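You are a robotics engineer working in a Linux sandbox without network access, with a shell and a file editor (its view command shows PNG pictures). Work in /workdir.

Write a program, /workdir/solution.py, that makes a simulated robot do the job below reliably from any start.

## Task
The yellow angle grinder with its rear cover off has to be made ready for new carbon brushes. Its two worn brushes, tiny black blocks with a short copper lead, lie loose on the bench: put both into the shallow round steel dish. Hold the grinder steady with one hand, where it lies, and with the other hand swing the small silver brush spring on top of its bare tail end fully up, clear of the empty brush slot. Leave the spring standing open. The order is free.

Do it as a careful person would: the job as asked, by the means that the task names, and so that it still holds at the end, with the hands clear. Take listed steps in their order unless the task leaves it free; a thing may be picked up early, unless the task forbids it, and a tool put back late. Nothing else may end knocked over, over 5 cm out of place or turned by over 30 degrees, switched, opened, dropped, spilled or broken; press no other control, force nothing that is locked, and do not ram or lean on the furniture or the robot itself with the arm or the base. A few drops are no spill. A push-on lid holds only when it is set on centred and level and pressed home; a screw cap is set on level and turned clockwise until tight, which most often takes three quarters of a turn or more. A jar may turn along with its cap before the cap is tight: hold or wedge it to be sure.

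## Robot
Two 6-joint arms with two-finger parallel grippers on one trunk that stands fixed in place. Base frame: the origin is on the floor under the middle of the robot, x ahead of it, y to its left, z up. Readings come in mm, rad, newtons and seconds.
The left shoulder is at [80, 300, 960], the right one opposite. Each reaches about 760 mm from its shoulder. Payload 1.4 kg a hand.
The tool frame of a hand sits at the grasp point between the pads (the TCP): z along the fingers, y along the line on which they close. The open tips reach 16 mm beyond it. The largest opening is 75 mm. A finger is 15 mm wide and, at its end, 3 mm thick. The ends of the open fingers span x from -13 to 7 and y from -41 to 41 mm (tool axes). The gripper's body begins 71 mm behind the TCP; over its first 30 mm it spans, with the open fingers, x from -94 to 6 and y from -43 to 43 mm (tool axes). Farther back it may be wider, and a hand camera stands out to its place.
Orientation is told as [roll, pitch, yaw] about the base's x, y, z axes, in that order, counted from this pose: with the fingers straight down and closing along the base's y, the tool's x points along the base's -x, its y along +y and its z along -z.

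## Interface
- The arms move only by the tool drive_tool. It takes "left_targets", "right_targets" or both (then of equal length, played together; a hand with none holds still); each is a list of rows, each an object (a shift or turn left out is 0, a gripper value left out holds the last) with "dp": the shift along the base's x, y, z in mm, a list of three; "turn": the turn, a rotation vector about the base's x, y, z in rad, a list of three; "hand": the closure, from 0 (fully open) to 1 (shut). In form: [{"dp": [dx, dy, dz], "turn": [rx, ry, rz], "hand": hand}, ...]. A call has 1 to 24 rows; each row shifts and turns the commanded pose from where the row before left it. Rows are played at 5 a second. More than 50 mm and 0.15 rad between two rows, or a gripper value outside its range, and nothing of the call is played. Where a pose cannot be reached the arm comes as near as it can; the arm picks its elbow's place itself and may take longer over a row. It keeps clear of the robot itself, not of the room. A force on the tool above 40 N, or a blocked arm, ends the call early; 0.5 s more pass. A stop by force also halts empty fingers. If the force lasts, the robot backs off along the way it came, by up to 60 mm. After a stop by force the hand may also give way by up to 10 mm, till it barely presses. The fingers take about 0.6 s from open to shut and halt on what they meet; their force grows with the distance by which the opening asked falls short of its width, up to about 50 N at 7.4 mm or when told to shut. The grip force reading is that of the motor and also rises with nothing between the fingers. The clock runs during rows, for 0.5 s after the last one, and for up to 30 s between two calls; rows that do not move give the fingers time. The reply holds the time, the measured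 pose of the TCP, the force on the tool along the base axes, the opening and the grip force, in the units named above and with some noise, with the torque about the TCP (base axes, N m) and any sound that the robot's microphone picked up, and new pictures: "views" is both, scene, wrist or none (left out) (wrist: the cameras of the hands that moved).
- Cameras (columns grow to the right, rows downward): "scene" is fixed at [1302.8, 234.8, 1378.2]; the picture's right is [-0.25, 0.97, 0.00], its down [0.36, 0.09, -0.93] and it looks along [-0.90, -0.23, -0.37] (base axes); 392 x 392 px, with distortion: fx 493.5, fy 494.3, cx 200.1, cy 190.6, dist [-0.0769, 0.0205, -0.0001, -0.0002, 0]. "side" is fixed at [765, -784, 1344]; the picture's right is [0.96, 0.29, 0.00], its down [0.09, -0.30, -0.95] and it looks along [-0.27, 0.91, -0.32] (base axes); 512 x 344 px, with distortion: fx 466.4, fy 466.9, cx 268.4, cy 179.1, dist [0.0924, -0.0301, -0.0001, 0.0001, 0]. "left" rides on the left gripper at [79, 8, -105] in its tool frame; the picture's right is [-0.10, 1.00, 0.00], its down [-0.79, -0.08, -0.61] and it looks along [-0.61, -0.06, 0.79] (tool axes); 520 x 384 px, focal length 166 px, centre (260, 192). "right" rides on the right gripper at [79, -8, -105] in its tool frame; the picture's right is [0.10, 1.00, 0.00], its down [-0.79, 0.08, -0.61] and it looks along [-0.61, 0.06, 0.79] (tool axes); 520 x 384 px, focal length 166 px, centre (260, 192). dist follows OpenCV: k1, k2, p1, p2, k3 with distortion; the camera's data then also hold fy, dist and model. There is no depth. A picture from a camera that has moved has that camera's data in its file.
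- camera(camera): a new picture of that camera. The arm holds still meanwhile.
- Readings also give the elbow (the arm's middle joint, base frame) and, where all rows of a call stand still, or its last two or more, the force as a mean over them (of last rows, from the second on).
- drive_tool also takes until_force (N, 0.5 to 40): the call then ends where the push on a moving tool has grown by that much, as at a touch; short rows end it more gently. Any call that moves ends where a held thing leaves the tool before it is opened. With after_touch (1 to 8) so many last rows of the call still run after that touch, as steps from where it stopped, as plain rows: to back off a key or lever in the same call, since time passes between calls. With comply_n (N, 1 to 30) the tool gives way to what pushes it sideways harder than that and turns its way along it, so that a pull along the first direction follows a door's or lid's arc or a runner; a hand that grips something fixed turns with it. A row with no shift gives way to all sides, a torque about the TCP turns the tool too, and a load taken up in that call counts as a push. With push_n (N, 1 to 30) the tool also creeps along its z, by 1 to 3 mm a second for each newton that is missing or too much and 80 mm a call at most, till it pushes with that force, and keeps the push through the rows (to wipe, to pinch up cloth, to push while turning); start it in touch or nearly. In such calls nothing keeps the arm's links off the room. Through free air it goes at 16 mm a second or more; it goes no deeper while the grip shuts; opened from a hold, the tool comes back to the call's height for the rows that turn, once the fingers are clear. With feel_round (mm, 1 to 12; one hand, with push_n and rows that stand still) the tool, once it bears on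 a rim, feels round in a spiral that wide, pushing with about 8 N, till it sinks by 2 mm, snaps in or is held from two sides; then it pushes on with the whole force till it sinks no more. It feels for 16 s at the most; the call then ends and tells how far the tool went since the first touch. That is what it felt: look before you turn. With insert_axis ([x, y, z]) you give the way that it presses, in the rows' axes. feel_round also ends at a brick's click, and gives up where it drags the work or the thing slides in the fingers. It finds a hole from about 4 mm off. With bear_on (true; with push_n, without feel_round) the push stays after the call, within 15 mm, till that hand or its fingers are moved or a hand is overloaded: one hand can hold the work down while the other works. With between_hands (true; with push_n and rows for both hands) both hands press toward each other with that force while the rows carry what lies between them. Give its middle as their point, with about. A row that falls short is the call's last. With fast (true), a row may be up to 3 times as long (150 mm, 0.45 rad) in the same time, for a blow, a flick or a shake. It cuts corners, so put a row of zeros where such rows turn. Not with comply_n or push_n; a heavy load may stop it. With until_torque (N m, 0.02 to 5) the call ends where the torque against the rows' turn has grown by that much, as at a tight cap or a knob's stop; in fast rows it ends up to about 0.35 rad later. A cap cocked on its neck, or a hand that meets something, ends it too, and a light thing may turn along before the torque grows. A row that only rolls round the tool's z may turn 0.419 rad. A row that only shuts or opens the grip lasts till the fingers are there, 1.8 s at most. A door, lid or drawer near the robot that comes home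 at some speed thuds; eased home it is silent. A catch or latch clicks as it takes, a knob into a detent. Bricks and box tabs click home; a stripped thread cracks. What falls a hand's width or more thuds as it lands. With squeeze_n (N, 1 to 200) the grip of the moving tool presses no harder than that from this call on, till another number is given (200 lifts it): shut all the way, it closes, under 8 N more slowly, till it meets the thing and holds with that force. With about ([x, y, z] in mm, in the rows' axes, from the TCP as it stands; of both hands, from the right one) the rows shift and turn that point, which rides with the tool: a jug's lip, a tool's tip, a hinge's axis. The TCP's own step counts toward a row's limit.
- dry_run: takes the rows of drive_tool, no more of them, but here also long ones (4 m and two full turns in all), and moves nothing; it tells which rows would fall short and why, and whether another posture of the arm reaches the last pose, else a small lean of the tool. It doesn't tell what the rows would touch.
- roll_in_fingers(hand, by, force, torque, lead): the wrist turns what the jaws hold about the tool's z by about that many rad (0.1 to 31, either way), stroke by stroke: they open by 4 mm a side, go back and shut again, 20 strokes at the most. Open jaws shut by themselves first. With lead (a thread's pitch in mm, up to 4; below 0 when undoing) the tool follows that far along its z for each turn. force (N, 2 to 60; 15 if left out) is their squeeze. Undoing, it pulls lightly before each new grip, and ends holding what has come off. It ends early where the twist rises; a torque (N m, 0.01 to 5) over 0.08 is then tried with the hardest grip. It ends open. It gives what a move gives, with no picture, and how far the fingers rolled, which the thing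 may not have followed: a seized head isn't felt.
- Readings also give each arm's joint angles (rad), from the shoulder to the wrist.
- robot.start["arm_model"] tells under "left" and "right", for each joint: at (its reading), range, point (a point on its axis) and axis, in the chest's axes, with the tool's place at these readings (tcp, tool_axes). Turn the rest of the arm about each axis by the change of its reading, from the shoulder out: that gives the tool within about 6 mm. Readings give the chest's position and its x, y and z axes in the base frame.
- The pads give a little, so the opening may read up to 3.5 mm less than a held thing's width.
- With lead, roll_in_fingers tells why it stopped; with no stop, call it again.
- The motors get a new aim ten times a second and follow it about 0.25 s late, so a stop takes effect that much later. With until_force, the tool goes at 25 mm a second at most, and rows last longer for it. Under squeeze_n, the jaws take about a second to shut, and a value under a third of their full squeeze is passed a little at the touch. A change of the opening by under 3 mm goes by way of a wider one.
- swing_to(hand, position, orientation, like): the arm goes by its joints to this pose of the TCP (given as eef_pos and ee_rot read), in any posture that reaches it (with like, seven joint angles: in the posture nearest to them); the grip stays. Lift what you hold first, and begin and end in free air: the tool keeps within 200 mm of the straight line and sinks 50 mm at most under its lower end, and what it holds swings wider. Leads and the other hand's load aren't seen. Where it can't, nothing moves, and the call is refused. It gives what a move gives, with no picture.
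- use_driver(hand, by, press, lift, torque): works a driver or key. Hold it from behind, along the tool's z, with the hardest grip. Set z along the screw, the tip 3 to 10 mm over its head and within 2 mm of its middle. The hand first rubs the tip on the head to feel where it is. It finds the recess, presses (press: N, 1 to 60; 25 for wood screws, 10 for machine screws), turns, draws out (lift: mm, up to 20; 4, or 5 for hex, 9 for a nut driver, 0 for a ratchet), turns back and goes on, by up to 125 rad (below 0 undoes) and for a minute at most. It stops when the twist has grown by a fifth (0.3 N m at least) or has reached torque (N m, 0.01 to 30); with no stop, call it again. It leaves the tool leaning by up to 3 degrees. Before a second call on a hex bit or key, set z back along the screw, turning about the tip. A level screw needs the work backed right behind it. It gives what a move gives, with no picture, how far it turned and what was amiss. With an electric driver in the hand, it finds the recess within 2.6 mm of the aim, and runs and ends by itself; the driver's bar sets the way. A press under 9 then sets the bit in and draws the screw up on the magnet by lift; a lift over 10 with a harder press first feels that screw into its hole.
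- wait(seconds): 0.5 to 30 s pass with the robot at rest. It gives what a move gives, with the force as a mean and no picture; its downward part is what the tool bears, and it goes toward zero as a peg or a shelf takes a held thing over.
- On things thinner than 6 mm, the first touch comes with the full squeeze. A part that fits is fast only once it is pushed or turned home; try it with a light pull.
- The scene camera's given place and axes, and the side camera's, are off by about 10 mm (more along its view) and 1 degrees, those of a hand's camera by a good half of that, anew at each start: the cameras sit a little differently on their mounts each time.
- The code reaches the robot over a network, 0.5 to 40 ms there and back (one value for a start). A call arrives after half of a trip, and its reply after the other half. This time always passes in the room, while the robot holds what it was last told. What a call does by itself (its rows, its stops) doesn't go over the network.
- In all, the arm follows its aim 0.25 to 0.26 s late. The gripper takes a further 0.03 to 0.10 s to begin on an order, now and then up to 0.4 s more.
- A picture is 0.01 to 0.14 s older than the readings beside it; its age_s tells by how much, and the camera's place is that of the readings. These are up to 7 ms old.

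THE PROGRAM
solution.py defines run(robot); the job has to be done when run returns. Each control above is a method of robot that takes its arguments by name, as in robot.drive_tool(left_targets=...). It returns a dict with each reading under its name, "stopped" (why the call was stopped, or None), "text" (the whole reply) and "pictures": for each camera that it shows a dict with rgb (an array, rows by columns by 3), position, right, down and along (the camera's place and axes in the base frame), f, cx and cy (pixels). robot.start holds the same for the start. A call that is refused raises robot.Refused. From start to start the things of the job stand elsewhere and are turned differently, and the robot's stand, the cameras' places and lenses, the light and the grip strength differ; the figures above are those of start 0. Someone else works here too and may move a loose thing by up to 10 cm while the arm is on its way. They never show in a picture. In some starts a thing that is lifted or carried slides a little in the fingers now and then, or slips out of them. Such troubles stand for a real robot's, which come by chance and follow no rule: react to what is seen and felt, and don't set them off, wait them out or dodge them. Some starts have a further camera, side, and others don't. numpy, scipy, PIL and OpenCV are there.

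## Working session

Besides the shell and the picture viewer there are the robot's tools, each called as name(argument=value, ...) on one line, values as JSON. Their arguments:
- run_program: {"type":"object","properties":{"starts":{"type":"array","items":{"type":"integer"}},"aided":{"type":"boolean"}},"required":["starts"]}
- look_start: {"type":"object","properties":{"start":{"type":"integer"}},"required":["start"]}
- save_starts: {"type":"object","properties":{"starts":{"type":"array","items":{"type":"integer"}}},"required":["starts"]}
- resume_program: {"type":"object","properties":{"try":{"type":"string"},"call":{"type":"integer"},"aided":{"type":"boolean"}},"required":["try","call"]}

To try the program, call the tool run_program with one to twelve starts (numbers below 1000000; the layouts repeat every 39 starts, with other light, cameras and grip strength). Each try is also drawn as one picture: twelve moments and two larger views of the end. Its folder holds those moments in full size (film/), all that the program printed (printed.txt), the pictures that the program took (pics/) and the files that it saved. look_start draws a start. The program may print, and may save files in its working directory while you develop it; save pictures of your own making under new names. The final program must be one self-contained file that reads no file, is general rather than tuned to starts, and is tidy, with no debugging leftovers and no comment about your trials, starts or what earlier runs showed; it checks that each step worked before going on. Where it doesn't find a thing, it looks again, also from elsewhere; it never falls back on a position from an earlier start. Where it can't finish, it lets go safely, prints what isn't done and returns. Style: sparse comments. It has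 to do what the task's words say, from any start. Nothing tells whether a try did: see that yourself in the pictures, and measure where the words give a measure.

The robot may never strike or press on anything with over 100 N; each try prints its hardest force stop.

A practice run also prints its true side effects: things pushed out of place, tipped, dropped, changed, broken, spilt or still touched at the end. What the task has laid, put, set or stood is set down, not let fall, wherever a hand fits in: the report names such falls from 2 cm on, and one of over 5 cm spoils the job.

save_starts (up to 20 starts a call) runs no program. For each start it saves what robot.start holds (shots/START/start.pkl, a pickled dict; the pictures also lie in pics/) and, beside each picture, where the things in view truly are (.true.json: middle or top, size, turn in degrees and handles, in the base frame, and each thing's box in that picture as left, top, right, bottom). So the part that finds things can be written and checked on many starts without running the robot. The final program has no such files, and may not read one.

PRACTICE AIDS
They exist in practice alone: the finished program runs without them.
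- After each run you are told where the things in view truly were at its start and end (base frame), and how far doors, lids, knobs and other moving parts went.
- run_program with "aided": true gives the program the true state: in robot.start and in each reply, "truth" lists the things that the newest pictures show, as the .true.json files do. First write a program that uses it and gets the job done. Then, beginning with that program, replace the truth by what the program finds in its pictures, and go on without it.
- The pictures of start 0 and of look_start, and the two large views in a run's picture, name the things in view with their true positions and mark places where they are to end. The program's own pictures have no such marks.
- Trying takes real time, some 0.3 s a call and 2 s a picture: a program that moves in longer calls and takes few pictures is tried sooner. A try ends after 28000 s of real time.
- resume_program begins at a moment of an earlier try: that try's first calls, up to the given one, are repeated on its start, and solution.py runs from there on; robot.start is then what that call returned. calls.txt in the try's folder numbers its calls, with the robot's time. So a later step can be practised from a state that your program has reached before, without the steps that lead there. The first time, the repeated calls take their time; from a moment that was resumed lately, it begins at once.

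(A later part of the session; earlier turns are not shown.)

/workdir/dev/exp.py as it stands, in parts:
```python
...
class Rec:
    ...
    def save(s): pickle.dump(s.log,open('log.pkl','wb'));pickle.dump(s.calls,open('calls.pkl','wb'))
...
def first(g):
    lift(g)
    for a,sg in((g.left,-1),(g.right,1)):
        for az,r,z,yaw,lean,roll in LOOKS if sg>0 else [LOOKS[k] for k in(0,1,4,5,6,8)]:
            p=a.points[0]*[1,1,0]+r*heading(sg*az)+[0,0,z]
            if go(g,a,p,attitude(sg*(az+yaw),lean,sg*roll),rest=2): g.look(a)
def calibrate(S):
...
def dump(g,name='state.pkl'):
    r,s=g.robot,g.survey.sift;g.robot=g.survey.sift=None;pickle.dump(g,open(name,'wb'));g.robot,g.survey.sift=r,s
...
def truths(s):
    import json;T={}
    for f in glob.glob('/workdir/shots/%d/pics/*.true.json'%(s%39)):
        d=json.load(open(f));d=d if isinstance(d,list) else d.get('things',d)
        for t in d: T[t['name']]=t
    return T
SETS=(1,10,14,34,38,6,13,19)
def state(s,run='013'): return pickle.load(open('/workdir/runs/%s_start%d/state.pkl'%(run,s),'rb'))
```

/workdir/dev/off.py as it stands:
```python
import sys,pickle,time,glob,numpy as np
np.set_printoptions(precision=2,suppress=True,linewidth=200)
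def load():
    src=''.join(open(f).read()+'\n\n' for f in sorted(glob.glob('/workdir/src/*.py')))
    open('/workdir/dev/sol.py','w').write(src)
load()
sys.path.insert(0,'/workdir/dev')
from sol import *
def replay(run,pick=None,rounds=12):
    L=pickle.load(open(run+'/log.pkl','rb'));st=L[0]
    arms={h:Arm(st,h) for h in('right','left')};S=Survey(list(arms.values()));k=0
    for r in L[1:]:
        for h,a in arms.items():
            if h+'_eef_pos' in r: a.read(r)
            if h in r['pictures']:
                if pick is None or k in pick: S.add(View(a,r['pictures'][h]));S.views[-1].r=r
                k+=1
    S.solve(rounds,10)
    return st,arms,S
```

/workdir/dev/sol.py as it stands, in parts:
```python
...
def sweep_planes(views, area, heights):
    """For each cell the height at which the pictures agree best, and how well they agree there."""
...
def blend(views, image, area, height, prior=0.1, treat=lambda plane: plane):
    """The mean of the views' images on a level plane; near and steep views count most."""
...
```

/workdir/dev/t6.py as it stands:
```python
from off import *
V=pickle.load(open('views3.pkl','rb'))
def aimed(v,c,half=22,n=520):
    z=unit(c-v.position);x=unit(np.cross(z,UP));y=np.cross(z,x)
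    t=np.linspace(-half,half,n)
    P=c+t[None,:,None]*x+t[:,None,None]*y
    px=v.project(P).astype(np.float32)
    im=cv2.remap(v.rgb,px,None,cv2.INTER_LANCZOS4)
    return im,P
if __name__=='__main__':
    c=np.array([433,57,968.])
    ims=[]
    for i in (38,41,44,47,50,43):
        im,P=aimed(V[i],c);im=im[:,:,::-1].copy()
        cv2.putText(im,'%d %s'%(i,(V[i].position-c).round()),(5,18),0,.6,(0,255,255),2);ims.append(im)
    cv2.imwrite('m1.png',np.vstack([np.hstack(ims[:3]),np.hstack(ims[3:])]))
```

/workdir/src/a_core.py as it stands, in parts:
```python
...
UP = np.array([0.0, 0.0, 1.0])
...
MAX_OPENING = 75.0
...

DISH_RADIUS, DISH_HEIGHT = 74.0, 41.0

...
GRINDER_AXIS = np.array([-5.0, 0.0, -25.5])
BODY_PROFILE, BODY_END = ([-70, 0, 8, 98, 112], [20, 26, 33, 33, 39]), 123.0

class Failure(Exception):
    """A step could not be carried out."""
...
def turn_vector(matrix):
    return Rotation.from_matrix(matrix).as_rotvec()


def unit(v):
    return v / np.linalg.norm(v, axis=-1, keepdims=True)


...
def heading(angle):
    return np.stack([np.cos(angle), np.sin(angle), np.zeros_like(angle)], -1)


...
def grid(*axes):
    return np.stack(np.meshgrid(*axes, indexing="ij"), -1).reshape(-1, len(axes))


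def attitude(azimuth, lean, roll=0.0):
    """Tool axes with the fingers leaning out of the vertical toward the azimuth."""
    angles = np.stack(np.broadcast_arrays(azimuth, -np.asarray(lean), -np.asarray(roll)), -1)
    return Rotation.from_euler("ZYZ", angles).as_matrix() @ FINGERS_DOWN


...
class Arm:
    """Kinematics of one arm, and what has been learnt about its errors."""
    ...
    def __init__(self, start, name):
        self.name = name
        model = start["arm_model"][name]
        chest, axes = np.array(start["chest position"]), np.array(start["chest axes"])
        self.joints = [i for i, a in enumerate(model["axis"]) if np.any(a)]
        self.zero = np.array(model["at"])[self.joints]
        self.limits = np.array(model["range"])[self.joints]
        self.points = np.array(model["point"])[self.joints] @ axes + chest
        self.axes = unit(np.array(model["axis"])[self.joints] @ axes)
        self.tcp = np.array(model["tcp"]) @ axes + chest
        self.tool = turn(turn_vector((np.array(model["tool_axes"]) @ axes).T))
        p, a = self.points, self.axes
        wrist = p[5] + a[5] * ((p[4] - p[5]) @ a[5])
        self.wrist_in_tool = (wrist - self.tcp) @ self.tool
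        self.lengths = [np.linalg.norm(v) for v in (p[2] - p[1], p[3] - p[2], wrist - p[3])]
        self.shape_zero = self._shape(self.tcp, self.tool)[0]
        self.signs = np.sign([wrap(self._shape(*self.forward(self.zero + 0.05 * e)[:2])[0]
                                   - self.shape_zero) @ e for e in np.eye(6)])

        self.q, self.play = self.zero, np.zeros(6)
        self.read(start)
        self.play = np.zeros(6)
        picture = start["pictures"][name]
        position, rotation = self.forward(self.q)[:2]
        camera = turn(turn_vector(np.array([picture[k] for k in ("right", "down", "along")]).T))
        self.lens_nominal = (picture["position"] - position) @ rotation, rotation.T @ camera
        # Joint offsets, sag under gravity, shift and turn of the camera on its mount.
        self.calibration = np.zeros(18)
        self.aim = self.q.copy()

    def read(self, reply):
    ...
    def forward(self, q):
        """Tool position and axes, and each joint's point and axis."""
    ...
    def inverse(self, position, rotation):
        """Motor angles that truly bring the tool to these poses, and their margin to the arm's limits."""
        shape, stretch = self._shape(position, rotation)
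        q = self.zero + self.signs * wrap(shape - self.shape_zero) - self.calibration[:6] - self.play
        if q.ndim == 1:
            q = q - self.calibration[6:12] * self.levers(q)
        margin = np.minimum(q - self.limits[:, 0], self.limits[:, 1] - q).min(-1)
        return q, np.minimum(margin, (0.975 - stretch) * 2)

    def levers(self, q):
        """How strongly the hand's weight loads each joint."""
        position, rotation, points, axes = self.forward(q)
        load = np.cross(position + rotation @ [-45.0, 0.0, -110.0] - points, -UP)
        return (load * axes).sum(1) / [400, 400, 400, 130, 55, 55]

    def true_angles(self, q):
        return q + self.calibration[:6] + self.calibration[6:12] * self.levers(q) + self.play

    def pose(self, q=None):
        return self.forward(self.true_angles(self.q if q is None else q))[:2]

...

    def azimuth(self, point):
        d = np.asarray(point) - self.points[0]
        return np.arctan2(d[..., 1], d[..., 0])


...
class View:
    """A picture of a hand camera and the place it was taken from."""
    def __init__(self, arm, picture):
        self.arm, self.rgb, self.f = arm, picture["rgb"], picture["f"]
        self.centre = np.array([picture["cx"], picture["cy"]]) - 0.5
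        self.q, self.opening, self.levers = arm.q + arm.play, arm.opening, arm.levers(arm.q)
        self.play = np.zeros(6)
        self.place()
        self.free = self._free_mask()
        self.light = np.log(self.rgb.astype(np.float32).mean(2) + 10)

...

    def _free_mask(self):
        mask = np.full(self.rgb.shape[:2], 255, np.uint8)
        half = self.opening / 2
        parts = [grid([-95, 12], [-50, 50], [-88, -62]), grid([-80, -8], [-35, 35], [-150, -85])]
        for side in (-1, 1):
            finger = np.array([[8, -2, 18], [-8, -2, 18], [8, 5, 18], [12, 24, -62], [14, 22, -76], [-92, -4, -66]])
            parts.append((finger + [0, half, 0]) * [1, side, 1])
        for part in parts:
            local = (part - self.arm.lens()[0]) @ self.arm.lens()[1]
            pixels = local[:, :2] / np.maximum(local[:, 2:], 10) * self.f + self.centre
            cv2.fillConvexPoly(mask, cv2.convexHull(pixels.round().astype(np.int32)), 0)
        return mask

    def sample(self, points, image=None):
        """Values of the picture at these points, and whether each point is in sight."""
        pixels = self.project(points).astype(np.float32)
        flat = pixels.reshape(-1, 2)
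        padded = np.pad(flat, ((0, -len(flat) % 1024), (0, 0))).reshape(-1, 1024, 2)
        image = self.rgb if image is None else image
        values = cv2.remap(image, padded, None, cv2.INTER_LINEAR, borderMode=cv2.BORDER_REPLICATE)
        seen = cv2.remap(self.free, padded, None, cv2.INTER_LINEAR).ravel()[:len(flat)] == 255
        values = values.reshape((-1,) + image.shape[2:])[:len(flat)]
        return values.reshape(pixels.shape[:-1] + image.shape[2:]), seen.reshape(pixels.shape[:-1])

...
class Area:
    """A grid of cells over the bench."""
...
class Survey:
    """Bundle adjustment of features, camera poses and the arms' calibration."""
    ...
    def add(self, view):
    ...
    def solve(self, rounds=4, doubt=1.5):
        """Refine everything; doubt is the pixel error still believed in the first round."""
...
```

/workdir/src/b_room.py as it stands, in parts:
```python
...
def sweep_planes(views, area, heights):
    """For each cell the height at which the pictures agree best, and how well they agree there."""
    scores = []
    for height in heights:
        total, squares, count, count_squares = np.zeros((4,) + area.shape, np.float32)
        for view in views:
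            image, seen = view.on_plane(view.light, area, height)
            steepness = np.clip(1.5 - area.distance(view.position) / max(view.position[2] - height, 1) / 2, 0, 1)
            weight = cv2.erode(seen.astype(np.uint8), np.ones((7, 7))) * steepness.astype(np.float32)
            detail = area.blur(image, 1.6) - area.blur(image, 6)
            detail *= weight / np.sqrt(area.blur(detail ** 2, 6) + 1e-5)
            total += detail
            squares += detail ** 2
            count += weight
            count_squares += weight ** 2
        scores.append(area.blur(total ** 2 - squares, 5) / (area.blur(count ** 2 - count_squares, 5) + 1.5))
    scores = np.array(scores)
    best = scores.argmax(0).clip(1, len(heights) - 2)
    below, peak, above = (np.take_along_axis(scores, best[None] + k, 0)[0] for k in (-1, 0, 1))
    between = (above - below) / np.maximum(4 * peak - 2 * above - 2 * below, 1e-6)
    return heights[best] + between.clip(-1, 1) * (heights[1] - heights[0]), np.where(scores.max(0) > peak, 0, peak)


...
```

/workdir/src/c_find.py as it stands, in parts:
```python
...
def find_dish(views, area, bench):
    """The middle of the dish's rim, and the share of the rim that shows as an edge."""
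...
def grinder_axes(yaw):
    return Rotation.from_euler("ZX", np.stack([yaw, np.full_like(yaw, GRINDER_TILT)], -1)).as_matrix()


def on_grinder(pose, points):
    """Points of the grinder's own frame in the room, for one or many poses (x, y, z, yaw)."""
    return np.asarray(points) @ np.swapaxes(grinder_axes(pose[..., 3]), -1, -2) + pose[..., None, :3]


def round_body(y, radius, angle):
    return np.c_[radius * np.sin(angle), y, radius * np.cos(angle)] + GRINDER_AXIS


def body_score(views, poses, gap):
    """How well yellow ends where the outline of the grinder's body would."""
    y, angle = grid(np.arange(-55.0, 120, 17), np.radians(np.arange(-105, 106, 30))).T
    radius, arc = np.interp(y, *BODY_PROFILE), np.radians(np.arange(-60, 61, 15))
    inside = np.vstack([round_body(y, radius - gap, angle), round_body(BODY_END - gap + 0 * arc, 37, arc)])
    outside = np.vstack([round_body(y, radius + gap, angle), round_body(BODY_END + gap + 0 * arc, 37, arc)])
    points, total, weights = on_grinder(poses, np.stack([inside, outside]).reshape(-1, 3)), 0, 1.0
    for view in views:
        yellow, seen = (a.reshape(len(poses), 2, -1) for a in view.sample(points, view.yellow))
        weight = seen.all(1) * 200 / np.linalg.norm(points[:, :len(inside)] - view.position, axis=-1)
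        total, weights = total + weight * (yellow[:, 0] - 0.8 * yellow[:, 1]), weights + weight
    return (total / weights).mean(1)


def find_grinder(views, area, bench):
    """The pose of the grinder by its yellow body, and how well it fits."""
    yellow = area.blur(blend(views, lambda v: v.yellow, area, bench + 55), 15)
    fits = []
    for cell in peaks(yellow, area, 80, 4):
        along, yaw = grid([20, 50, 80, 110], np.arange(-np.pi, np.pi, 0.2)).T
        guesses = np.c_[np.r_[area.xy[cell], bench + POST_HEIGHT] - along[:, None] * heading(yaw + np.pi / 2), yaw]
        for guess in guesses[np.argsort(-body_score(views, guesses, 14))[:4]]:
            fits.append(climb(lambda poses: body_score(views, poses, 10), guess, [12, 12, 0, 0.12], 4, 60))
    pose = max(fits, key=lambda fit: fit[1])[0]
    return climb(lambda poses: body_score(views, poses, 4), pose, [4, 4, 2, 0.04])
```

```bash
cd /workdir && sed -i 's/pose, \[4, 4, 2, 0.04\])/pose, [4, 4, 0, 0.04])/' src/c_find.py && cd dev && cat > t26.py <<'E'
from exp import *
ims=[]
for s in SETS:
    g=state(s);T=truths(s);D=T['steel parts dish']['centre'];G=np.array(T['angle grinder']['centre'])+[6,-66,14]
    W=g.survey.views
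    d,sc=find_dish(W,Area((D[0]-120,D[1]-120),(D[0]+120,D[1]+120),2),g.bench)
    p,sg=find_grinder(W,Area((250,-560),(920,560),5),g.bench)
    p2,s2=find_grinder(W,Area((250,-560),(920,G[1]-250),5),g.bench)
    print(s,'dish',d-[D[0],D[1],g.bench],'grinder',p[:3]-[G[0],G[1],g.bench],'%.1f %.2f  other %.2f'%(np.degrees(p[3]),sg,s2))
    ims.append(cv2.resize((W[4].yellow*255).astype(np.uint8),None,fx=.7,fy=.7))
cv2.imwrite('m1.png',np.vstack([np.hstack(ims[:4]),np.hstack(ims[4:])]))
E
python t26.py
cat > t27.py <<'E'
from exp import *
V=pickle.load(open('views3.pkl','rb'))
print([(i,(V[i].position-[437,66,973]).round().tolist()) for i in range(36,51)])
E
python t27.py; cat t7.py | head -40; grep -l "post" t*.py
```

```text
1 dish [ 4.  6. 41.] grinder [ 4.95 -3.46 53.  ] -0.2 0.35  other 0.24
10 dish [-12.  12.  43.] grinder [-12.12  -0.63  53.  ] 2.5 0.27  other 0.21
14 dish [-2. -8. 41.] grinder [  0.66 -12.47  53.  ] -0.9 0.31  other 0.23
34 dish [ 12. -24.  41.] grinder [ 15.92 -23.37  53.  ] -2.8 0.34  other 0.27
38 dish [  4. -16.  41.] grinder [  5.78 -22.17  53.  ] -1.9 0.34  other 0.23
6 dish [-8. -8. 41.] grinder [ -4.95 -13.91  53.  ] -1.5 0.33  other 0.25
13 dish [ 0.  2. 41.] grinder [ 2.37 -5.72 53.  ] -1.1 0.26  other 0.23
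19 dish [-6. -2. 41.] grinder [ -3.76 -10.9   53.  ] -0.6 0.33  other 0.23
[(36, [-20.0, -45.0, 94.0]), (37, [-19.0, -43.0, 64.0]), (38, [-19.0, -43.0, 45.0]), (39, [29.0, -43.0, 95.0]), (40, [26.0, -45.0, 70.0]), (41, [25.0, -45.0, 48.0]), (42, [7.0, -61.0, 73.0]), (43, [6.0, -62.0, 46.0]), (44, [6.0, -62.0, 26.0]), (45, [-34.0, -30.0, 79.0]), (46, [-32.0, -29.0, 49.0]), (47, [-32.0, -29.0, 29.0]), (48, [38.0, -49.0, 70.0]), (49, [36.0, -50.0, 46.0]), (50, [36.0, -50.0, 27.0])]
from t6 import *
c=np.array([433,57,968.])
def ray(i,x,y,c=c,half=22):
    P=aimed(V[i],c,half)[1];return V[i].position,unit(P[int(y)%520,int(x)%520]-V[i].position)
def tri(obs,**k):
    A=np.zeros((3,3));b=np.zeros(3);R=[ray(*o,**k) for o in obs]
    for o,d in R: M=np.eye(3)-np.outer(d,d);A+=M;b+=M@o
    p=np.linalg.solve(A,b);return p,np.array([np.linalg.norm(np.cross(p-o,d)) for o,d in R])
if __name__=='__main__':
  print('post',*tri([(38,440,176),(41,1016,374),(44,1546,286),(47,343,675),(43,1546,802)]))
  print('tab',*tri([(38,452,243),(41,902,408),(44,1493,324),(47,398,715),(50,885,891)]))
  print('screw',*tri([(38,336,240),(41,893,338),(44,1413,316),(50,890,873),(43,1412,821)]))
  print('frame nw',*tri([(38,369,264),(41,878,373),(44,1427,337),(50,872,897)]))
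  print('frame sw',*tri([(41,797,478),(44,1419,444)]))
  print('frame ne',*tri([(38,459,232),(44,1538,346)]))
  print('tab foot',*tri([(38,440,272),(44,1487,364),(47,383,745),(50,889,938),(41,905,432)]))
t10.py
t11.py
t7.py
t9.py
```

View /workdir/dev/m1.png

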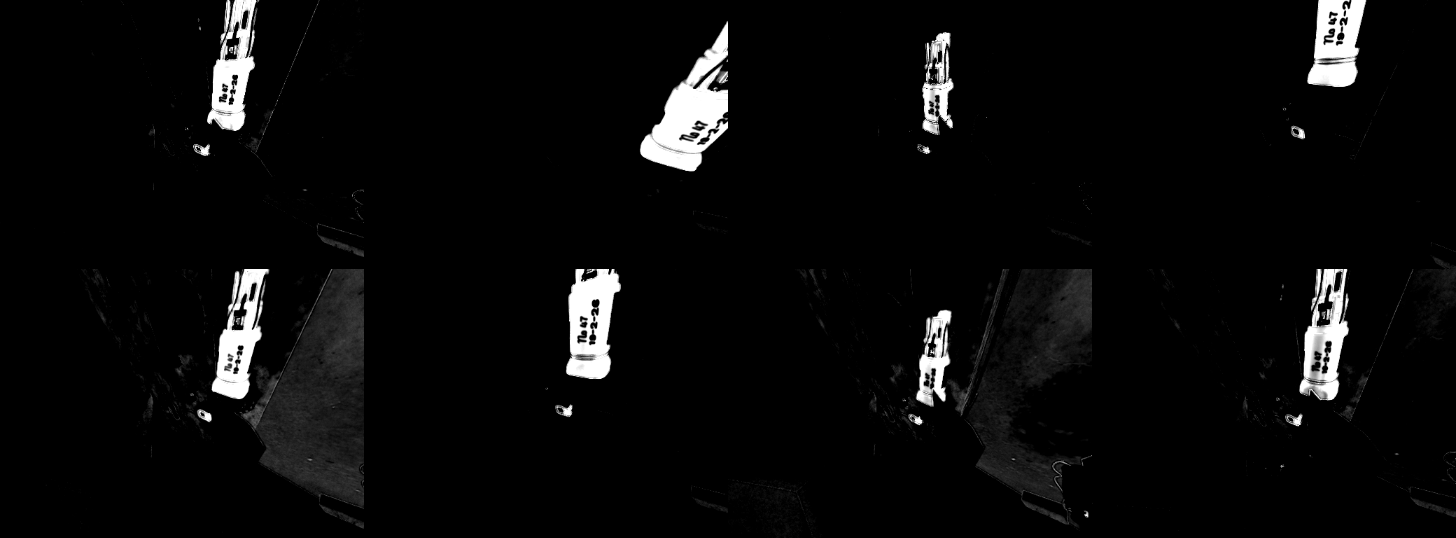

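```bash
cd /workdir && python - <<'E'
p='/workdir/src/c_find.py';s=open(p).read()
a=s.index("def round_body");b=s.index("def find_grinder")
s=s[:a]+'''def body_score(views, poses, gap):
    """How well the yellow in the pictures ends at the outline that the grinder's body would have."""
    y, inner, outer = BODY_SECTIONS.T
    middles = on_grinder(poses, np.outer(np.r_[y, BODY_END], [0, 1, 0]) + GRINDER_AXIS)
    axis, total, weights = grinder_axes(poses[:, 3])[:, None, :, 1], 0, 1.0
    for view in views:
        side = np.cross(axis, view.position - middles)
        distance, side = np.linalg.norm(side, axis=-1, keepdims=True), unit(side)
        facing, pairs = np.cross(side, axis), []
        for radius, end in ((inner - gap, -gap), (outer + gap, gap)):
            cosine = np.minimum(radius[:, None] / distance[:, :-1], 1)
            near = middles[:, :-1] + radius[:, None] * cosine * facing[:, :-1]
            wide = radius[:, None] * np.sqrt(1 - cosine ** 2) * side[:, :-1]
            flange = middles[:, -1:] + end * axis + 35 * facing[:, -1:] + np.c_[[-15, -5, 5, 15]] * side[:, -1:]
            pairs.append(np.hstack([near + wide, near - wide, flange]))
        yellow, seen = view.sample(np.array(pairs), view.yellow)
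        weight = seen.all(0) * (200 / np.linalg.norm(pairs[0] - view.position, axis=-1)) ** 2
        total, weights = total + weight * (yellow[0] - yellow[1]), weights + weight
    return (total / weights).mean(1)


'''+s[b:]
s=s.replace("body_score(views, poses, 4), pose, [4, 4, 0, 0.04])","body_score(views, poses, 2.5), pose, [4, 4, 2, 0.04])")
open(p,'w').write(s)
p='/workdir/src/a_core.py';s=open(p).read()
s=s.replace("BODY_PROFILE, BODY_END = ([-70, 0, 8, 98, 112], [20, 26, 33, 33, 39]), 123.0","""BODY_SECTIONS = np.array([[-60, 17, 28], [-40, 18, 30], [-20, 20, 32], [15, 33, 33], [32, 33, 33],
                          [50, 33, 33], [68, 33, 33], [82, 33, 33], [114, 35, 42]], float)
BODY_END = 123.0""")
open(p,'w').write(s)
E
cd dev; sed -i 's/^    ims.append.*//; s/^cv2.imwrite.*//' t26.py; cat >> t26.py <<'E'
    for a in(g.right,g.left):
        p,sg=find_grinder([v for v in W if v.arm is a],Area((250,-560),(920,560),5),g.bench);print('     ',a.name,p[:3]-[G[0],G[1],g.bench],'%.1f %.2f'%(np.degrees(p[3]),sg))
E
time python t26.py
```

```text
1 dish [ 4.  6. 41.] grinder [ 4.89  7.17 54.79] 1.6 0.54  other 0.29
      right [ 3.68  4.75 57.29] 2.8 0.37
      left [ 4.79  6.37 57.63] 1.7 0.53
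10 dish [-12.  12.  43.] grinder [-13.05  12.24  56.19] 2.8 0.44  other 0.28
      right [  -9.43 -420.07   50.9 ] -1.9 0.27
      left [-14.79  10.22  56.91] 0.5 0.44
14 dish [-2. -8. 41.] grinder [ 2.17 -4.86 53.85] 0.5 0.46  other 0.22
      right [  -7.74 -298.82   53.83] -191.5 0.21
      left [-2.99 -8.72 53.96] -3.1 0.40
34 dish [ 12. -24.  41.] grinder [ 15.66 -15.58  56.28] -0.6 0.57  other 0.24
      right [ 14.81 -16.21  56.87] -0.7 0.48
      left [ 18.37 -15.15  54.25] 0.4 0.47
38 dish [  4. -16.  41.] grinder [  6.14 -11.46  54.85] -1.0 0.53  other 0.27
      right [  1.86 -16.2   56.74] -1.4 0.40
      left [  5.91 -11.59  55.76] -1.1 0.52
6 dish [-8. -8. 41.] grinder [-3.92 -3.36 54.39] 0.4 0.54  other 0.31
      right [-5.31 -4.03 57.62] 1.4 0.40
      left [-3.93 -3.4  53.87] -0.0 0.51
13 dish [ 0.  2. 41.] grinder [ 4.72  4.87 55.06] 2.8 0.45  other 0.21
      right [  -0.28 -296.15   54.5 ] -194.5 0.22
      left [ 4.26  5.1  55.84] 3.4 0.45
19 dish [-6. -2. 41.] grinder [-3.81 -1.35 54.58] 0.4 0.52  other 0.27
      right [  -6.78 -418.2    48.84] 2.2 0.24
      left [-3.45 -1.27 54.85] 0.6 0.52
real	0m30.133s
user	0m30.046s
sys	0m0.284s
```

```bash
cd /workdir/dev; cat > t28.py <<'E'
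from exp import *
ims=[]
for s in SETS:
    g=state(s);A=Area((280,-540),(900,420),2.5);t=time.time()
    r,sc=sweep_planes(g.survey.views,A,g.bench+np.arange(-8,104,4.))
    h=np.where(sc>.25,r-g.bench,0).clip(0);h=ndimage.grey_opening(h,3)
    im=cv2.applyColorMap((h*2.5).clip(0,255).astype(np.uint8),cv2.COLORMAP_TURBO);im[sc<=.25]=90
    ims.append(cv2.resize(im[::-1,::-1],None,fx=1.25,fy=1.25));print(time.time()-t)
ims.append(ims[0]*0)
cv2.imwrite('m1.png',np.vstack([np.hstack(ims[k:k+3]) for k in(0,3,6)]))
E
python t28.py
```

```text
2.6882026195526123
2.538262128829956
2.645130157470703
2.512951374053955
2.4731454849243164
2.5246477127075195
2.3941564559936523
2.3791685104370117
```

View /workdir/dev/m1.png

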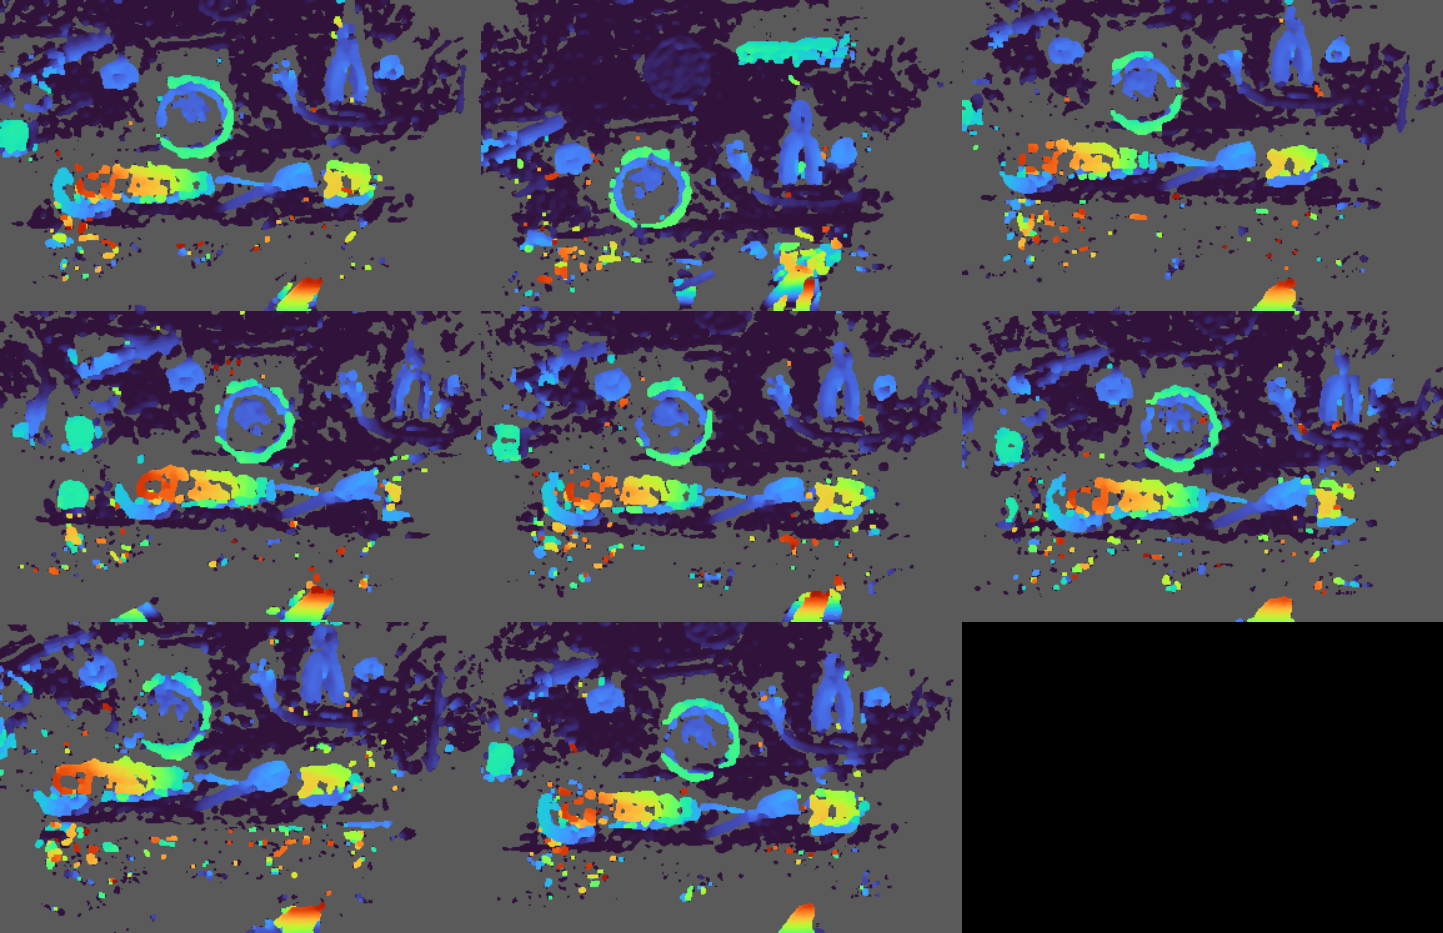

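```bash
cd /workdir && cat >> src/b_room.py <<'E'


def hand_spheres(arm, opening):
    """Spheres that cover the hand (tool frame: x, y, z, radius); the first four are the fingertips."""
    finger = np.array([[3, 1.5, 13, 2.5], [-3, 1.5, 12, 2.5], [2, 3, 2, 5], [-7, 3, 0, 5], [2, 4, -14, 6], [-20, 4, -14, 7],
                       [2, 7, -35, 9], [-22, 7, -35, 9], [-44, 7, -35, 9], [0, 9, -60, 11], [-35, 9, -60, 11], [-72, 9, -60, 12]])
    fingers = ((finger + [0, opening / 2, 0, 0])[:, None] * [[1, 1, 1, 1], [1, -1, 1, 1]]).reshape(-1, 4)
    camera = arm.lens()[0]
    rest = [[-44, 0, -125, 40], [*arm.wrist_in_tool, 42], [*camera, 14], [*(camera - [30, 0, 5]), 10]]
    return np.vstack([fingers, grid([-74, -44, -14], [-24, 0, 24], [-90], [22]), rest])


class Room:
    """What stands on the bench, and how far the hands are from it."""

    STEP, LEVELS = 4.0, 44

    def __init__(self, views, bench, dish, grinder):
        self.bench, self.dish, self.grinder = bench, dish, grinder
        self.area = Area(*WORKSPACE, self.STEP)
        fine = Area(*WORKSPACE, self.STEP / 2)
        relief, score = sweep_planes(views, fine, bench + np.arange(-8, 104, 4.0))
        relief = np.where(score > 0.25, relief - bench, 0)
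        patches = ndimage.label((relief > 5) & (ndimage.morphological_gradient(relief, 3) < 5))[0]
        solid = ndimage.binary_dilation((patches > 0) & (np.bincount(patches.ravel())[patches] > 35))
        relief = ndimage.maximum_filter(np.where(solid, relief, 0), 2)[::2, ::2][:self.area.shape[0], :self.area.shape[1]]
        yellow = blend(views, lambda v: v.yellow, self.area, bench + 45) > 0.65
        relief = np.maximum(relief, 70 * ndimage.binary_opening(yellow, iterations=3))
        tops = np.dstack([self.area.xy, bench + relief])
        modelled = (self.area.distance(dish) < DISH_RADIUS + 14) | (self.from_grinder(tops) < 22)
        self.relief = np.where(modelled, 0, relief)
        free = self.relief[..., None] < 4 + self.STEP * np.arange(self.LEVELS)
        self.distance = ndimage.distance_transform_edt(free, self.STEP).astype(np.float32)

    def from_grinder(self, points):
        local = (points - self.grinder[:3]) @ grinder_axes(self.grinder[3]) - GRINDER_AXIS
        x, y, z = np.moveaxis(local, -1, 0)
        distances = [np.maximum(np.hypot(x, z) - radius, np.maximum(a - y, y - b))
                     for a, b, radius in ((-80, 0, 25), (0, 100, 33), (100, 205, 41))]
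        return np.min(distances + [np.maximum(np.hypot(x, y - 175) - 64, z + 18)], 0)

    def from_dish(self, points):
        radius, height = np.linalg.norm(points[..., :2] - self.dish[:2], axis=-1), points[..., 2] - self.bench
        wall = np.interp(height, [0, DISH_HEIGHT], [DISH_RADIUS - 14, DISH_RADIUS])
        return np.hypot(np.abs(radius - wall), np.maximum(height - DISH_HEIGHT, 0)) - 2

    def from_clutter(self, points):
        cells = (points - [*self.area.corner, self.bench + 4]) / self.STEP
        return ndimage.map_coordinates(self.distance, np.moveaxis(cells, -1, 0), order=1, mode="nearest")

    def gaps(self, points):
        return np.min([self.from_grinder(points), self.from_dish(points), self.from_clutter(points)], 0)
E
cat > src/d_rig.py <<'E'
# ------------------------------------------------------------ moving the arms

class Rig:
    """Moves the arms in the calibrated frame and takes their pictures."""

    LAG = np.radians([0.22, 0.55, 0.12, 0.2, 0.2, 0.2])

    def __init__(self, robot):
        self.robot = robot
        self.right, self.left = Arm(robot.start, "right"), Arm(robot.start, "left")
        self.survey = Survey([self.right, self.left])
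        self.reply, self.room = robot.start, None
        self.rng = np.random.default_rng(0)

    def other(self, arm):
        return self.left if arm is self.right else self.right

    def drive(self, arm, aims, opening=None, rest=1, **options):
        """Play a path of motor angles; return whether it ran to its end."""
        poses = [arm.forward(q)[:2] for q in [arm.aim, *aims]]
        rows = [{"dp": (b[0] - a[0]).tolist(), "turn": turn_vector(b[1] @ a[1].T).tolist()}
                for a, b in zip(poses, poses[1:])]
        rows += [{"dp": [0, 0, 0]} for _ in range(rest)]
        if opening is not None:
            rows[0]["hand"] = float(np.clip(1 - opening / MAX_OPENING, 0, 1))
        for k in range(0, len(rows), 24):
            self.reply = self.robot.drive_tool(**{arm.name + "_targets": rows[k:k + 24]}, **options)
            self.right.read(self.reply)
            self.left.read(self.reply)
            if self.reply["stopped"] or "out of reach" in self.reply["text"]:
                arm.aim = arm.q.copy()
                return False
        if len(aims):
            arm.aim = np.array(aims[-1])
        return True

    def sweep(self, arm, *stations, step=35.0, **options):
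        """Go through these motor angles along straight lines in joint space, in rows of at most that step."""
        aims = [arm.aim]
        for q in stations:
            for n in range(1, 400):
                leg = np.linspace(aims[-1], q, n + 1)
                poses = [arm.forward(a)[:2] for a in leg]
                if all(np.linalg.norm(b[0] - a[0]) < step and np.linalg.norm(turn_vector(b[1] @ a[1].T)) < 0.13
                       for a, b in zip(poses, poses[1:])):
                    break
            aims.extend(leg[1:])
        return self.drive(arm, aims[1:], **options)

    def clearances(self, arm, position, rotation, opening):
        """For each tool pose and each sphere of the hand and forearm, its gap to the things and to the bench."""
        def spheres(of, at, axes, width):
            hand = hand_spheres(of, width)
            wrist = at + axes @ of.wrist_in_tool
            forearm = wrist[..., None, :] + np.c_[[50, 110]] * unit(of.points[1] + 60 * UP - wrist)[..., None, :]
            centres = at[..., None, :] + hand[:, :3] @ np.swapaxes(axes, -1, -2)
            return np.concatenate([centres, forearm], -2), np.r_[hand[:, 3], 36, 36]

        centres, radii = spheres(arm, position, rotation, opening)
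        partner = self.other(arm)
        gaps = self.room.gaps(centres)
        for centre, radius in zip(*spheres(partner, *partner.pose(), partner.opening)):
            if radius > 8:
                gaps = np.minimum(gaps, np.linalg.norm(centres - centre, axis=-1) - radius - 5)
        return gaps - radii, centres[..., 2] - self.room.bench - radii

    def clearance(self, arm, position, rotation, opening=MAX_OPENING):
        return np.minimum(*self.clearances(arm, position, rotation, opening)).min(-1)

    def travel(self, arm, q, **options):
        """Go to these motor angles, up and over whatever is in the way."""
        def gap(a, b):
            poses = [arm.pose(x) for x in np.linspace(a, b, 2 + int(np.abs(a - b).max() / 0.04))]
            return self.clearance(arm, *map(np.array, zip(*poses)), max(arm.opening, options.get("opening") or 0)).min()

        rise = -arm.signs[1] * np.eye(6)[1]
        ends = [next((x + k * rise for k in np.arange(0, 0.3, 0.02) if gap(x + k * rise, x + k * rise) > 22), x)
                for x in (arm.aim, q)]
        routes = [(ends[0] + k * rise, ends[1] + k * rise) for k in np.arange(0, 0.5, 0.04)]
        route = next((r for r in routes if gap(*r) > 20), None)
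        if route is None:
            raise Failure("there is no free way for the %s arm" % arm.name)
        if np.array_equal(route[1], q):
            return self.sweep(arm, *route, **{"rest": 2, **options})
        return self.sweep(arm, *route, **{**options, "rest": 0}) and self.sweep(arm, q, **{"step": 14, "rest": 2, **options})

    def aim_past(self, arm, q):
        """The aim that makes the joints, which trail it, stop at these angles."""
        return q + self.LAG * np.clip((q - arm.q) / np.radians(0.1), -1, 1)

    def nudge(self, arm, shift, point=np.zeros(3), step=3.0, **options):
        """Shift a point of the tool a little, by elbow and wrist alone: they stick least."""
        position, rotation, points, axes = arm.forward(arm.true_angles(arm.q))
        change, free = np.zeros(6), slice(2, 5)
        jacobian = np.cross(axes, position + rotation @ point - points).T[:, free]
        change[free] = np.linalg.solve(jacobian.T @ jacobian + 100 * np.eye(3), jacobian.T @ shift)
        moving = np.abs(change) > np.radians(0.04)
        return self.sweep(arm, np.where(moving, self.aim_past(arm, arm.q + change), arm.aim), step=step, **{"rest": 2, **options})

    def settle(self, arm, target, point=np.zeros(3), tolerance=0.8):
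        """Bring a point of the tool exactly onto a nearby target."""
        for _ in range(5):
            position, rotation = arm.pose()
            error = target - position - rotation @ point
            if np.linalg.norm(error) < tolerance or not self.nudge(arm, error, point):
                break
        return np.linalg.norm(error)

    def look(self, arm):
        view = View(arm, self.robot.camera(camera=arm.name)["pictures"][arm.name])
        self.survey.add(view)
        return view

    def vantage(self, arm, target, directions, distances, extent, steepness=0.6, bias=np.zeros(3)):
        """Motor angles for a close, open view of the target from a direction unlike the given ones."""
        n, rng = 12000, self.rng
        elevation = np.arcsin(rng.uniform(np.sin(steepness), 1, n))[:, None]
        direction = heading(rng.uniform(-np.pi, np.pi, n)) * np.cos(elevation) + UP * np.sin(elevation)
        distance = rng.uniform(*distances, n)
        rotation = attitude(arm.azimuth(target) + rng.uniform(-1.2, 1.2, n), rng.uniform(0, 1.5, n), rng.uniform(-2, 2, n))
        place, lens = arm.lens()
        position = target + direction * distance[:, None] - rotation @ place
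        q, margin = arm.inverse(position, rotation)
        local = -np.einsum("ni,nij->nj", direction, rotation @ lens)
        depth = np.maximum(local[:, 2], 0.01)
        pixels = local[:, :2] / depth[:, None] * arm.focal + arm.centre
        room_in_picture = ndimage.distance_transform_edt(np.pad(arm.free_mask(arm.opening), 1))
        room_in_picture = ndimage.map_coordinates(room_in_picture, pixels.T[::-1] + 1, order=0)
        good = np.nonzero((margin > 0.04) & (room_in_picture > extent * arm.focal / distance / depth ** 1.5))[0]
        good = good[self.clearance(arm, position[good], rotation[good], arm.opening) > 18]
        sight = target + direction[good, None] * np.c_[np.arange(24, 100, 6)]
        good = good[self.room.gaps(sight).min(1) > 2]
        if not len(good):
            return None, None
        novelty = np.min([np.linalg.norm(direction - d, axis=1) for d in directions] + [np.full(n, 0.65)], 0)
        cost = np.log(distance * depth ** 0.5) - 2.5 * novelty + 0.08 * np.abs(q - arm.q).max(1) - direction @ bias
        best = good[cost[good].argmin()]
        return q[best], direction[best]

    def inspect(self, arm, target, count, distances=(90, 260), extent=30, **preferences):
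        """Take pictures of the target from several sides."""
        views, directions = [], []
        for _ in range(count):
            q, direction = self.vantage(arm, target, directions, distances, extent, **preferences)
            if q is not None and self.travel(arm, q):
                views.append(self.look(arm))
                directions.append(direction)
        self.survey.solve()
        return views
E
python - <<'E'
p='/workdir/src/a_core.py';s=open(p).read()
a=s.index("    def _free_mask(self):");b=s.index("    def sample(self")
s=s[:a]+s[b:]
s=s.replace("self.free = self._free_mask()","self.free = arm.free_mask(arm.opening)")
s=s.replace("""        self.arm, self.rgb, self.f = arm, picture["rgb"], picture["f"]
        self.centre = np.array([picture["cx"], picture["cy"]]) - 0.5
""","""        self.arm, self.rgb, self.f, self.centre = arm, picture["rgb"], arm.focal, arm.centre
""")
s=s.replace("""        self.lens_nominal = (picture""","""        self.focal, self.centre = picture["f"], np.array([picture["cx"], picture["cy"]]) - 0.5
        self.picture_shape = picture["rgb"].shape[:2]
        self.lens_nominal = (picture""")
s=s.replace("""    def azimuth(self, point):""",'''    def free_mask(self, opening):
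        """The part of the camera's picture that the hand itself does not hide."""
        mask, (place, axes) = np.full(self.picture_shape, 255, np.uint8), self.lens()
        finger = np.array([[8, -2, 18], [-8, -2, 18], [8, 5, 18], [12, 24, -62], [14, 22, -76], [-92, -4, -66]])
        parts = [grid([-95, 12], [-50, 50], [-88, -62]), grid([-80, -8], [-35, 35], [-150, -85])]
        for part in parts + [(finger + [0, opening / 2, 0]) * [1, side, 1] for side in (-1, 1)]:
            local = (part - place) @ axes
            pixels = local[:, :2] / np.maximum(local[:, 2:], 10) * self.focal + self.centre
            cv2.fillConvexPoly(mask, cv2.convexHull(pixels.round().astype(np.int32)), 0)
        return mask

    def azimuth(self, point):''')
s=s.replace("""        if q.ndim == 1:
            q = q - self.calibration[6:12] * self.levers(q)
""","""        if q.ndim == 1:
            q = q - self.calibration[6:12] * self.levers(q)
""")
s=s.replace("DISH_RADIUS, DISH_HEIGHT =","WORKSPACE = (260, -560), (900, 520)\nDISH_RADIUS, DISH_HEIGHT =")
open(p,'w').write(s)
p='/workdir/dev/exp.py';s=open(p).read()
s+='''
def furnish(g):
    W=g.survey.views
    dish,sd=find_dish(W,Area(*WORKSPACE,2),g.bench);gr,sg=find_grinder(W,Area(*WORKSPACE,5),g.bench)
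    g.room=Room(W,g.bench,dish,gr);print('dish',dish,sd,'grinder',gr,sg)
def upgrade(g):
    for a in(g.right,g.left):
        v=[v for v in g.survey.views if v.arm is a][0];a.focal,a.centre,a.picture_shape=v.f,v.centre,v.rgb.shape[:2]
    g.rng=np.random.default_rng(0);return g
'''
open(p,'w').write(s)
E
cd dev; cat > t29.py <<'E'
from exp import *
ims=[]
for s in (1,10,13):
    g=upgrade(state(s));t=time.time();furnish(g);print(time.time()-t)
    ims.append(cv2.resize(cv2.applyColorMap((g.room.relief*2.5).clip(0,255).astype(np.uint8),cv2.COLORMAP_TURBO)[::-1,::-1],None,fx=1.8,fy=1.8))
    T=truths(s)
    for tg,kw in((on_grinder(g.room.grinder,[[-4,-8,0]])[0],dict(distances=(60,200),extent=25)),(np.array(T['worn carbon brush']['centre']),dict(distances=(80,260),extent=30))):
        D=[]
        for k in range(4):
            t=time.time();q,d=g.vantage(g.right,tg,D,**kw)
            if q is None: print('none');continue
            D.append(d);p,R=g.right.pose(q);print('%.1f'%(time.time()-t),p+R@g.right.lens()[0]-tg,q,g.clearance(g.right,p,R))
cv2.imwrite('m1.png',np.hstack(ims))
E
python t29.py
```

```text
dish [668.    36.   960.18] 0.7383182772068784 grinder [541.89  73.17 973.97   0.03] 0.5423558241534161
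7.272458791732788
0.1 [  3.9  -52.98  57.69] [ 0.68  0.83  0.8   0.79  1.09 -1.34] 15.72560122402433
0.1 [-62.79  18.9   56.26] [ 0.55  0.63  1.37 -0.07  1.7   1.18] 25.885139389449016
0.1 [-90.42 -63.23  75.4 ] [0.55 0.83 0.65 0.74 1.08 0.11] 45.47830407999895
0.1 [-27.38 114.59  75.37] [0.76 0.95 0.67 0.53 2.44 1.55] 30.695486245213203
0.1 [-37.64  54.05  61.17] [0.38 0.77 1.3  0.04 2.3  1.58] 12.015070974492655
0.1 [-74.58 -98.18  91.71] [ 0.33  0.76  0.98  0.29  1.6  -0.54] 51.03234100341797
0.1 [-44.04   0.1  102.15] [0.15 0.91 1.04 0.17 1.37 1.63] 9.141355514526367
0.1 [-73.44 -14.93  53.26] [ 0.14  1.03  0.94 -0.16  0.93  1.05] 11.204364776611328
dish [522.    84.   962.03] 0.8151490525570766 grinder [373.95 128.24 975.22   0.05] 0.44326729414426064
6.899430513381958
0.1 [-37.76 -42.02  33.84] [0.99 0.68 1.05 0.52 2.04 0.07] 11.29932157092719
0.1 [-45.43  51.17  40.67] [0.98 0.77 0.85 0.83 2.38 1.28] 24.32623747524555
0.1 [-42.02   2.56  71.1 ] [0.76 0.77 0.92 0.7  1.43 1.11] 14.510748158479622
0.1 [ 12.4  -50.08  47.22] [ 0.98  0.33  1.7   0.35  1.1  -1.52] 20.219100208701093
0.1 [-46.36  64.54  66.21] [0.46 0.74 1.08 0.45 1.91 1.12] 17.191643863690373
0.1 [-77.54  -3.82  60.56] [0.37 0.58 1.36 0.23 1.57 0.72] 16.59511947631836
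0.1 [-29.75 -78.94  55.29] [ 0.36  0.8   0.92  0.62  1.24 -0.19] 21.08297390724837
0.1 [ 39.89 -59.55  55.28] [ 0.35  0.75  1.02  0.98  0.67 -1.75] 18.76722005516751
dish [716.    80.   963.27] 0.5804116578743861 grinder [591.72 120.87 977.33   0.05] 0.4467046216072928
7.117464303970337
0.0 [ 31.5  -72.78  50.28] [ 0.65  0.96  0.86 -0.08  1.1  -1.22] 14.388199408644873
0.0 [-63.03  18.78  57.94] [0.58 1.06 0.61 0.23 1.73 1.1 ] 23.68438995109293
0.1 [-26.2  -49.48 123.34] [ 0.83  0.98  0.73  0.22  1.64 -1.73] 16.528421359501664
0.0 [-107.05  -70.91   85.11] [ 0.92  0.77  1.13  0.17  1.86 -1.46] 27.4656982421875
0.0 [-64.17  61.99  81.35] [ 0.39  1.    0.89 -0.    2.11  1.31] 27.681312561035156
0.0 [-125.39  -38.65   98.46] [ 0.17  1.08  0.78 -0.09  0.98  1.17] 26.19451141357422
0.0 [ -17.79 -117.32   83.46] [ 0.29  1.    0.68  0.53  0.81 -1.57] 37.3595028584688
0.0 [ 16.14 -84.31  92.58] [ 0.25  1.03  0.75  0.39  0.42 -1.99] 25.03143944422794
```

View /workdir/dev/m1.png

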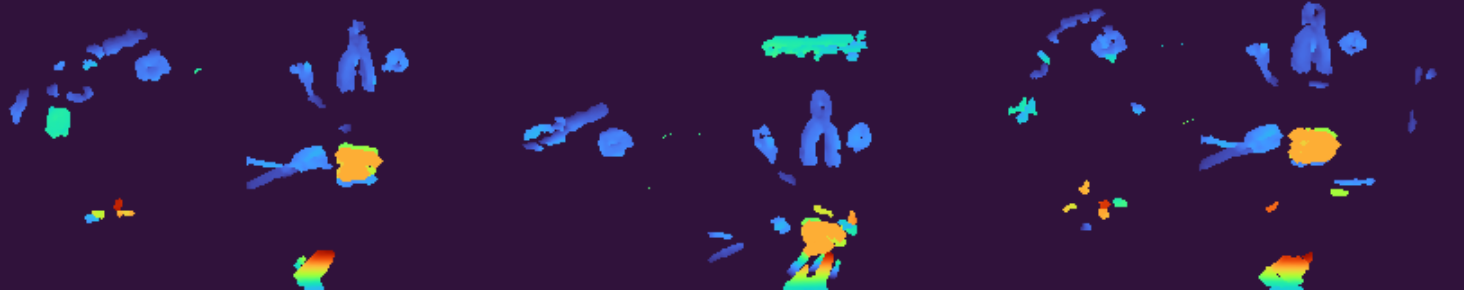

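```bash
cd /workdir && python - <<'E'
p='/workdir/src/d_rig.py';s=open(p).read()
s=s.replace("        return q[best], direction[best]","        return arm.inverse(position[best], rotation[best])[0], direction[best]")
open(p,'w').write(s)
p='/workdir/src/b_room.py';s=open(p).read()
s=s.replace("""    return heights[best] + between.clip(-1, 1) * (heights[1] - heights[0]), np.where(scores.max(0) > peak, 0, peak)""",
"""    agreement = np.where(scores.max(0) > peak, 0, peak - scores.min(0).clip(0))
    return heights[best] + between.clip(-1, 1) * (heights[1] - heights[0]), agreement""")
open(p,'w').write(s)
E
cat > solution.py <<'E'
import sys,os;sys.path.insert(0,'/workdir/dev')
from exp import *
def run(robot):
    s=int(os.getcwd().split('start')[-1]);rec=Rec(robot)
    g=Rig(rec);first(g);g.bench,sl=calibrate(g.survey);furnish(g)
    T=truths(s);off=g.room.dish-T['steel parts dish']['centre'];off[2]=g.bench-920
    a=g.right
    g.close={}
    for n in('worn','used'):
        g.close[n]=g.inspect(a,T[n+' carbon brush']['centre']+off,3,(80,260),30)
    g.close['tail']=g.inspect(a,on_grinder(g.room.grinder,[[-4,-8,0]])[0],3,(60,200),25,bias=np.array([0,-.4,.3]))
    print([v.support for v in g.survey.views[15:]])
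    P=on_grinder(g.room.grinder,[[-4,-8,45]])[0];R=attitude(a.azimuth(P),.55,0)
    g.travel(a,a.inverse(P,R)[0])
    for d in([0,0,0],[0,0,-5],[0,0,-10],[4,0,-10],[8,2,-10],[8,2,-8],[8,-2,-8]):
        n=len(rec.log);e0=P+d-a.pose()[0];g.settle(a,P+d);print(d,e0,P+d-a.pose()[0],len(rec.log)-n,np.degrees(a.aim-a.q))
    print(len(rec.log)-1,g.reply['time_s'])
    rec.save();dump(g)
E
```

```text
(no output)
```

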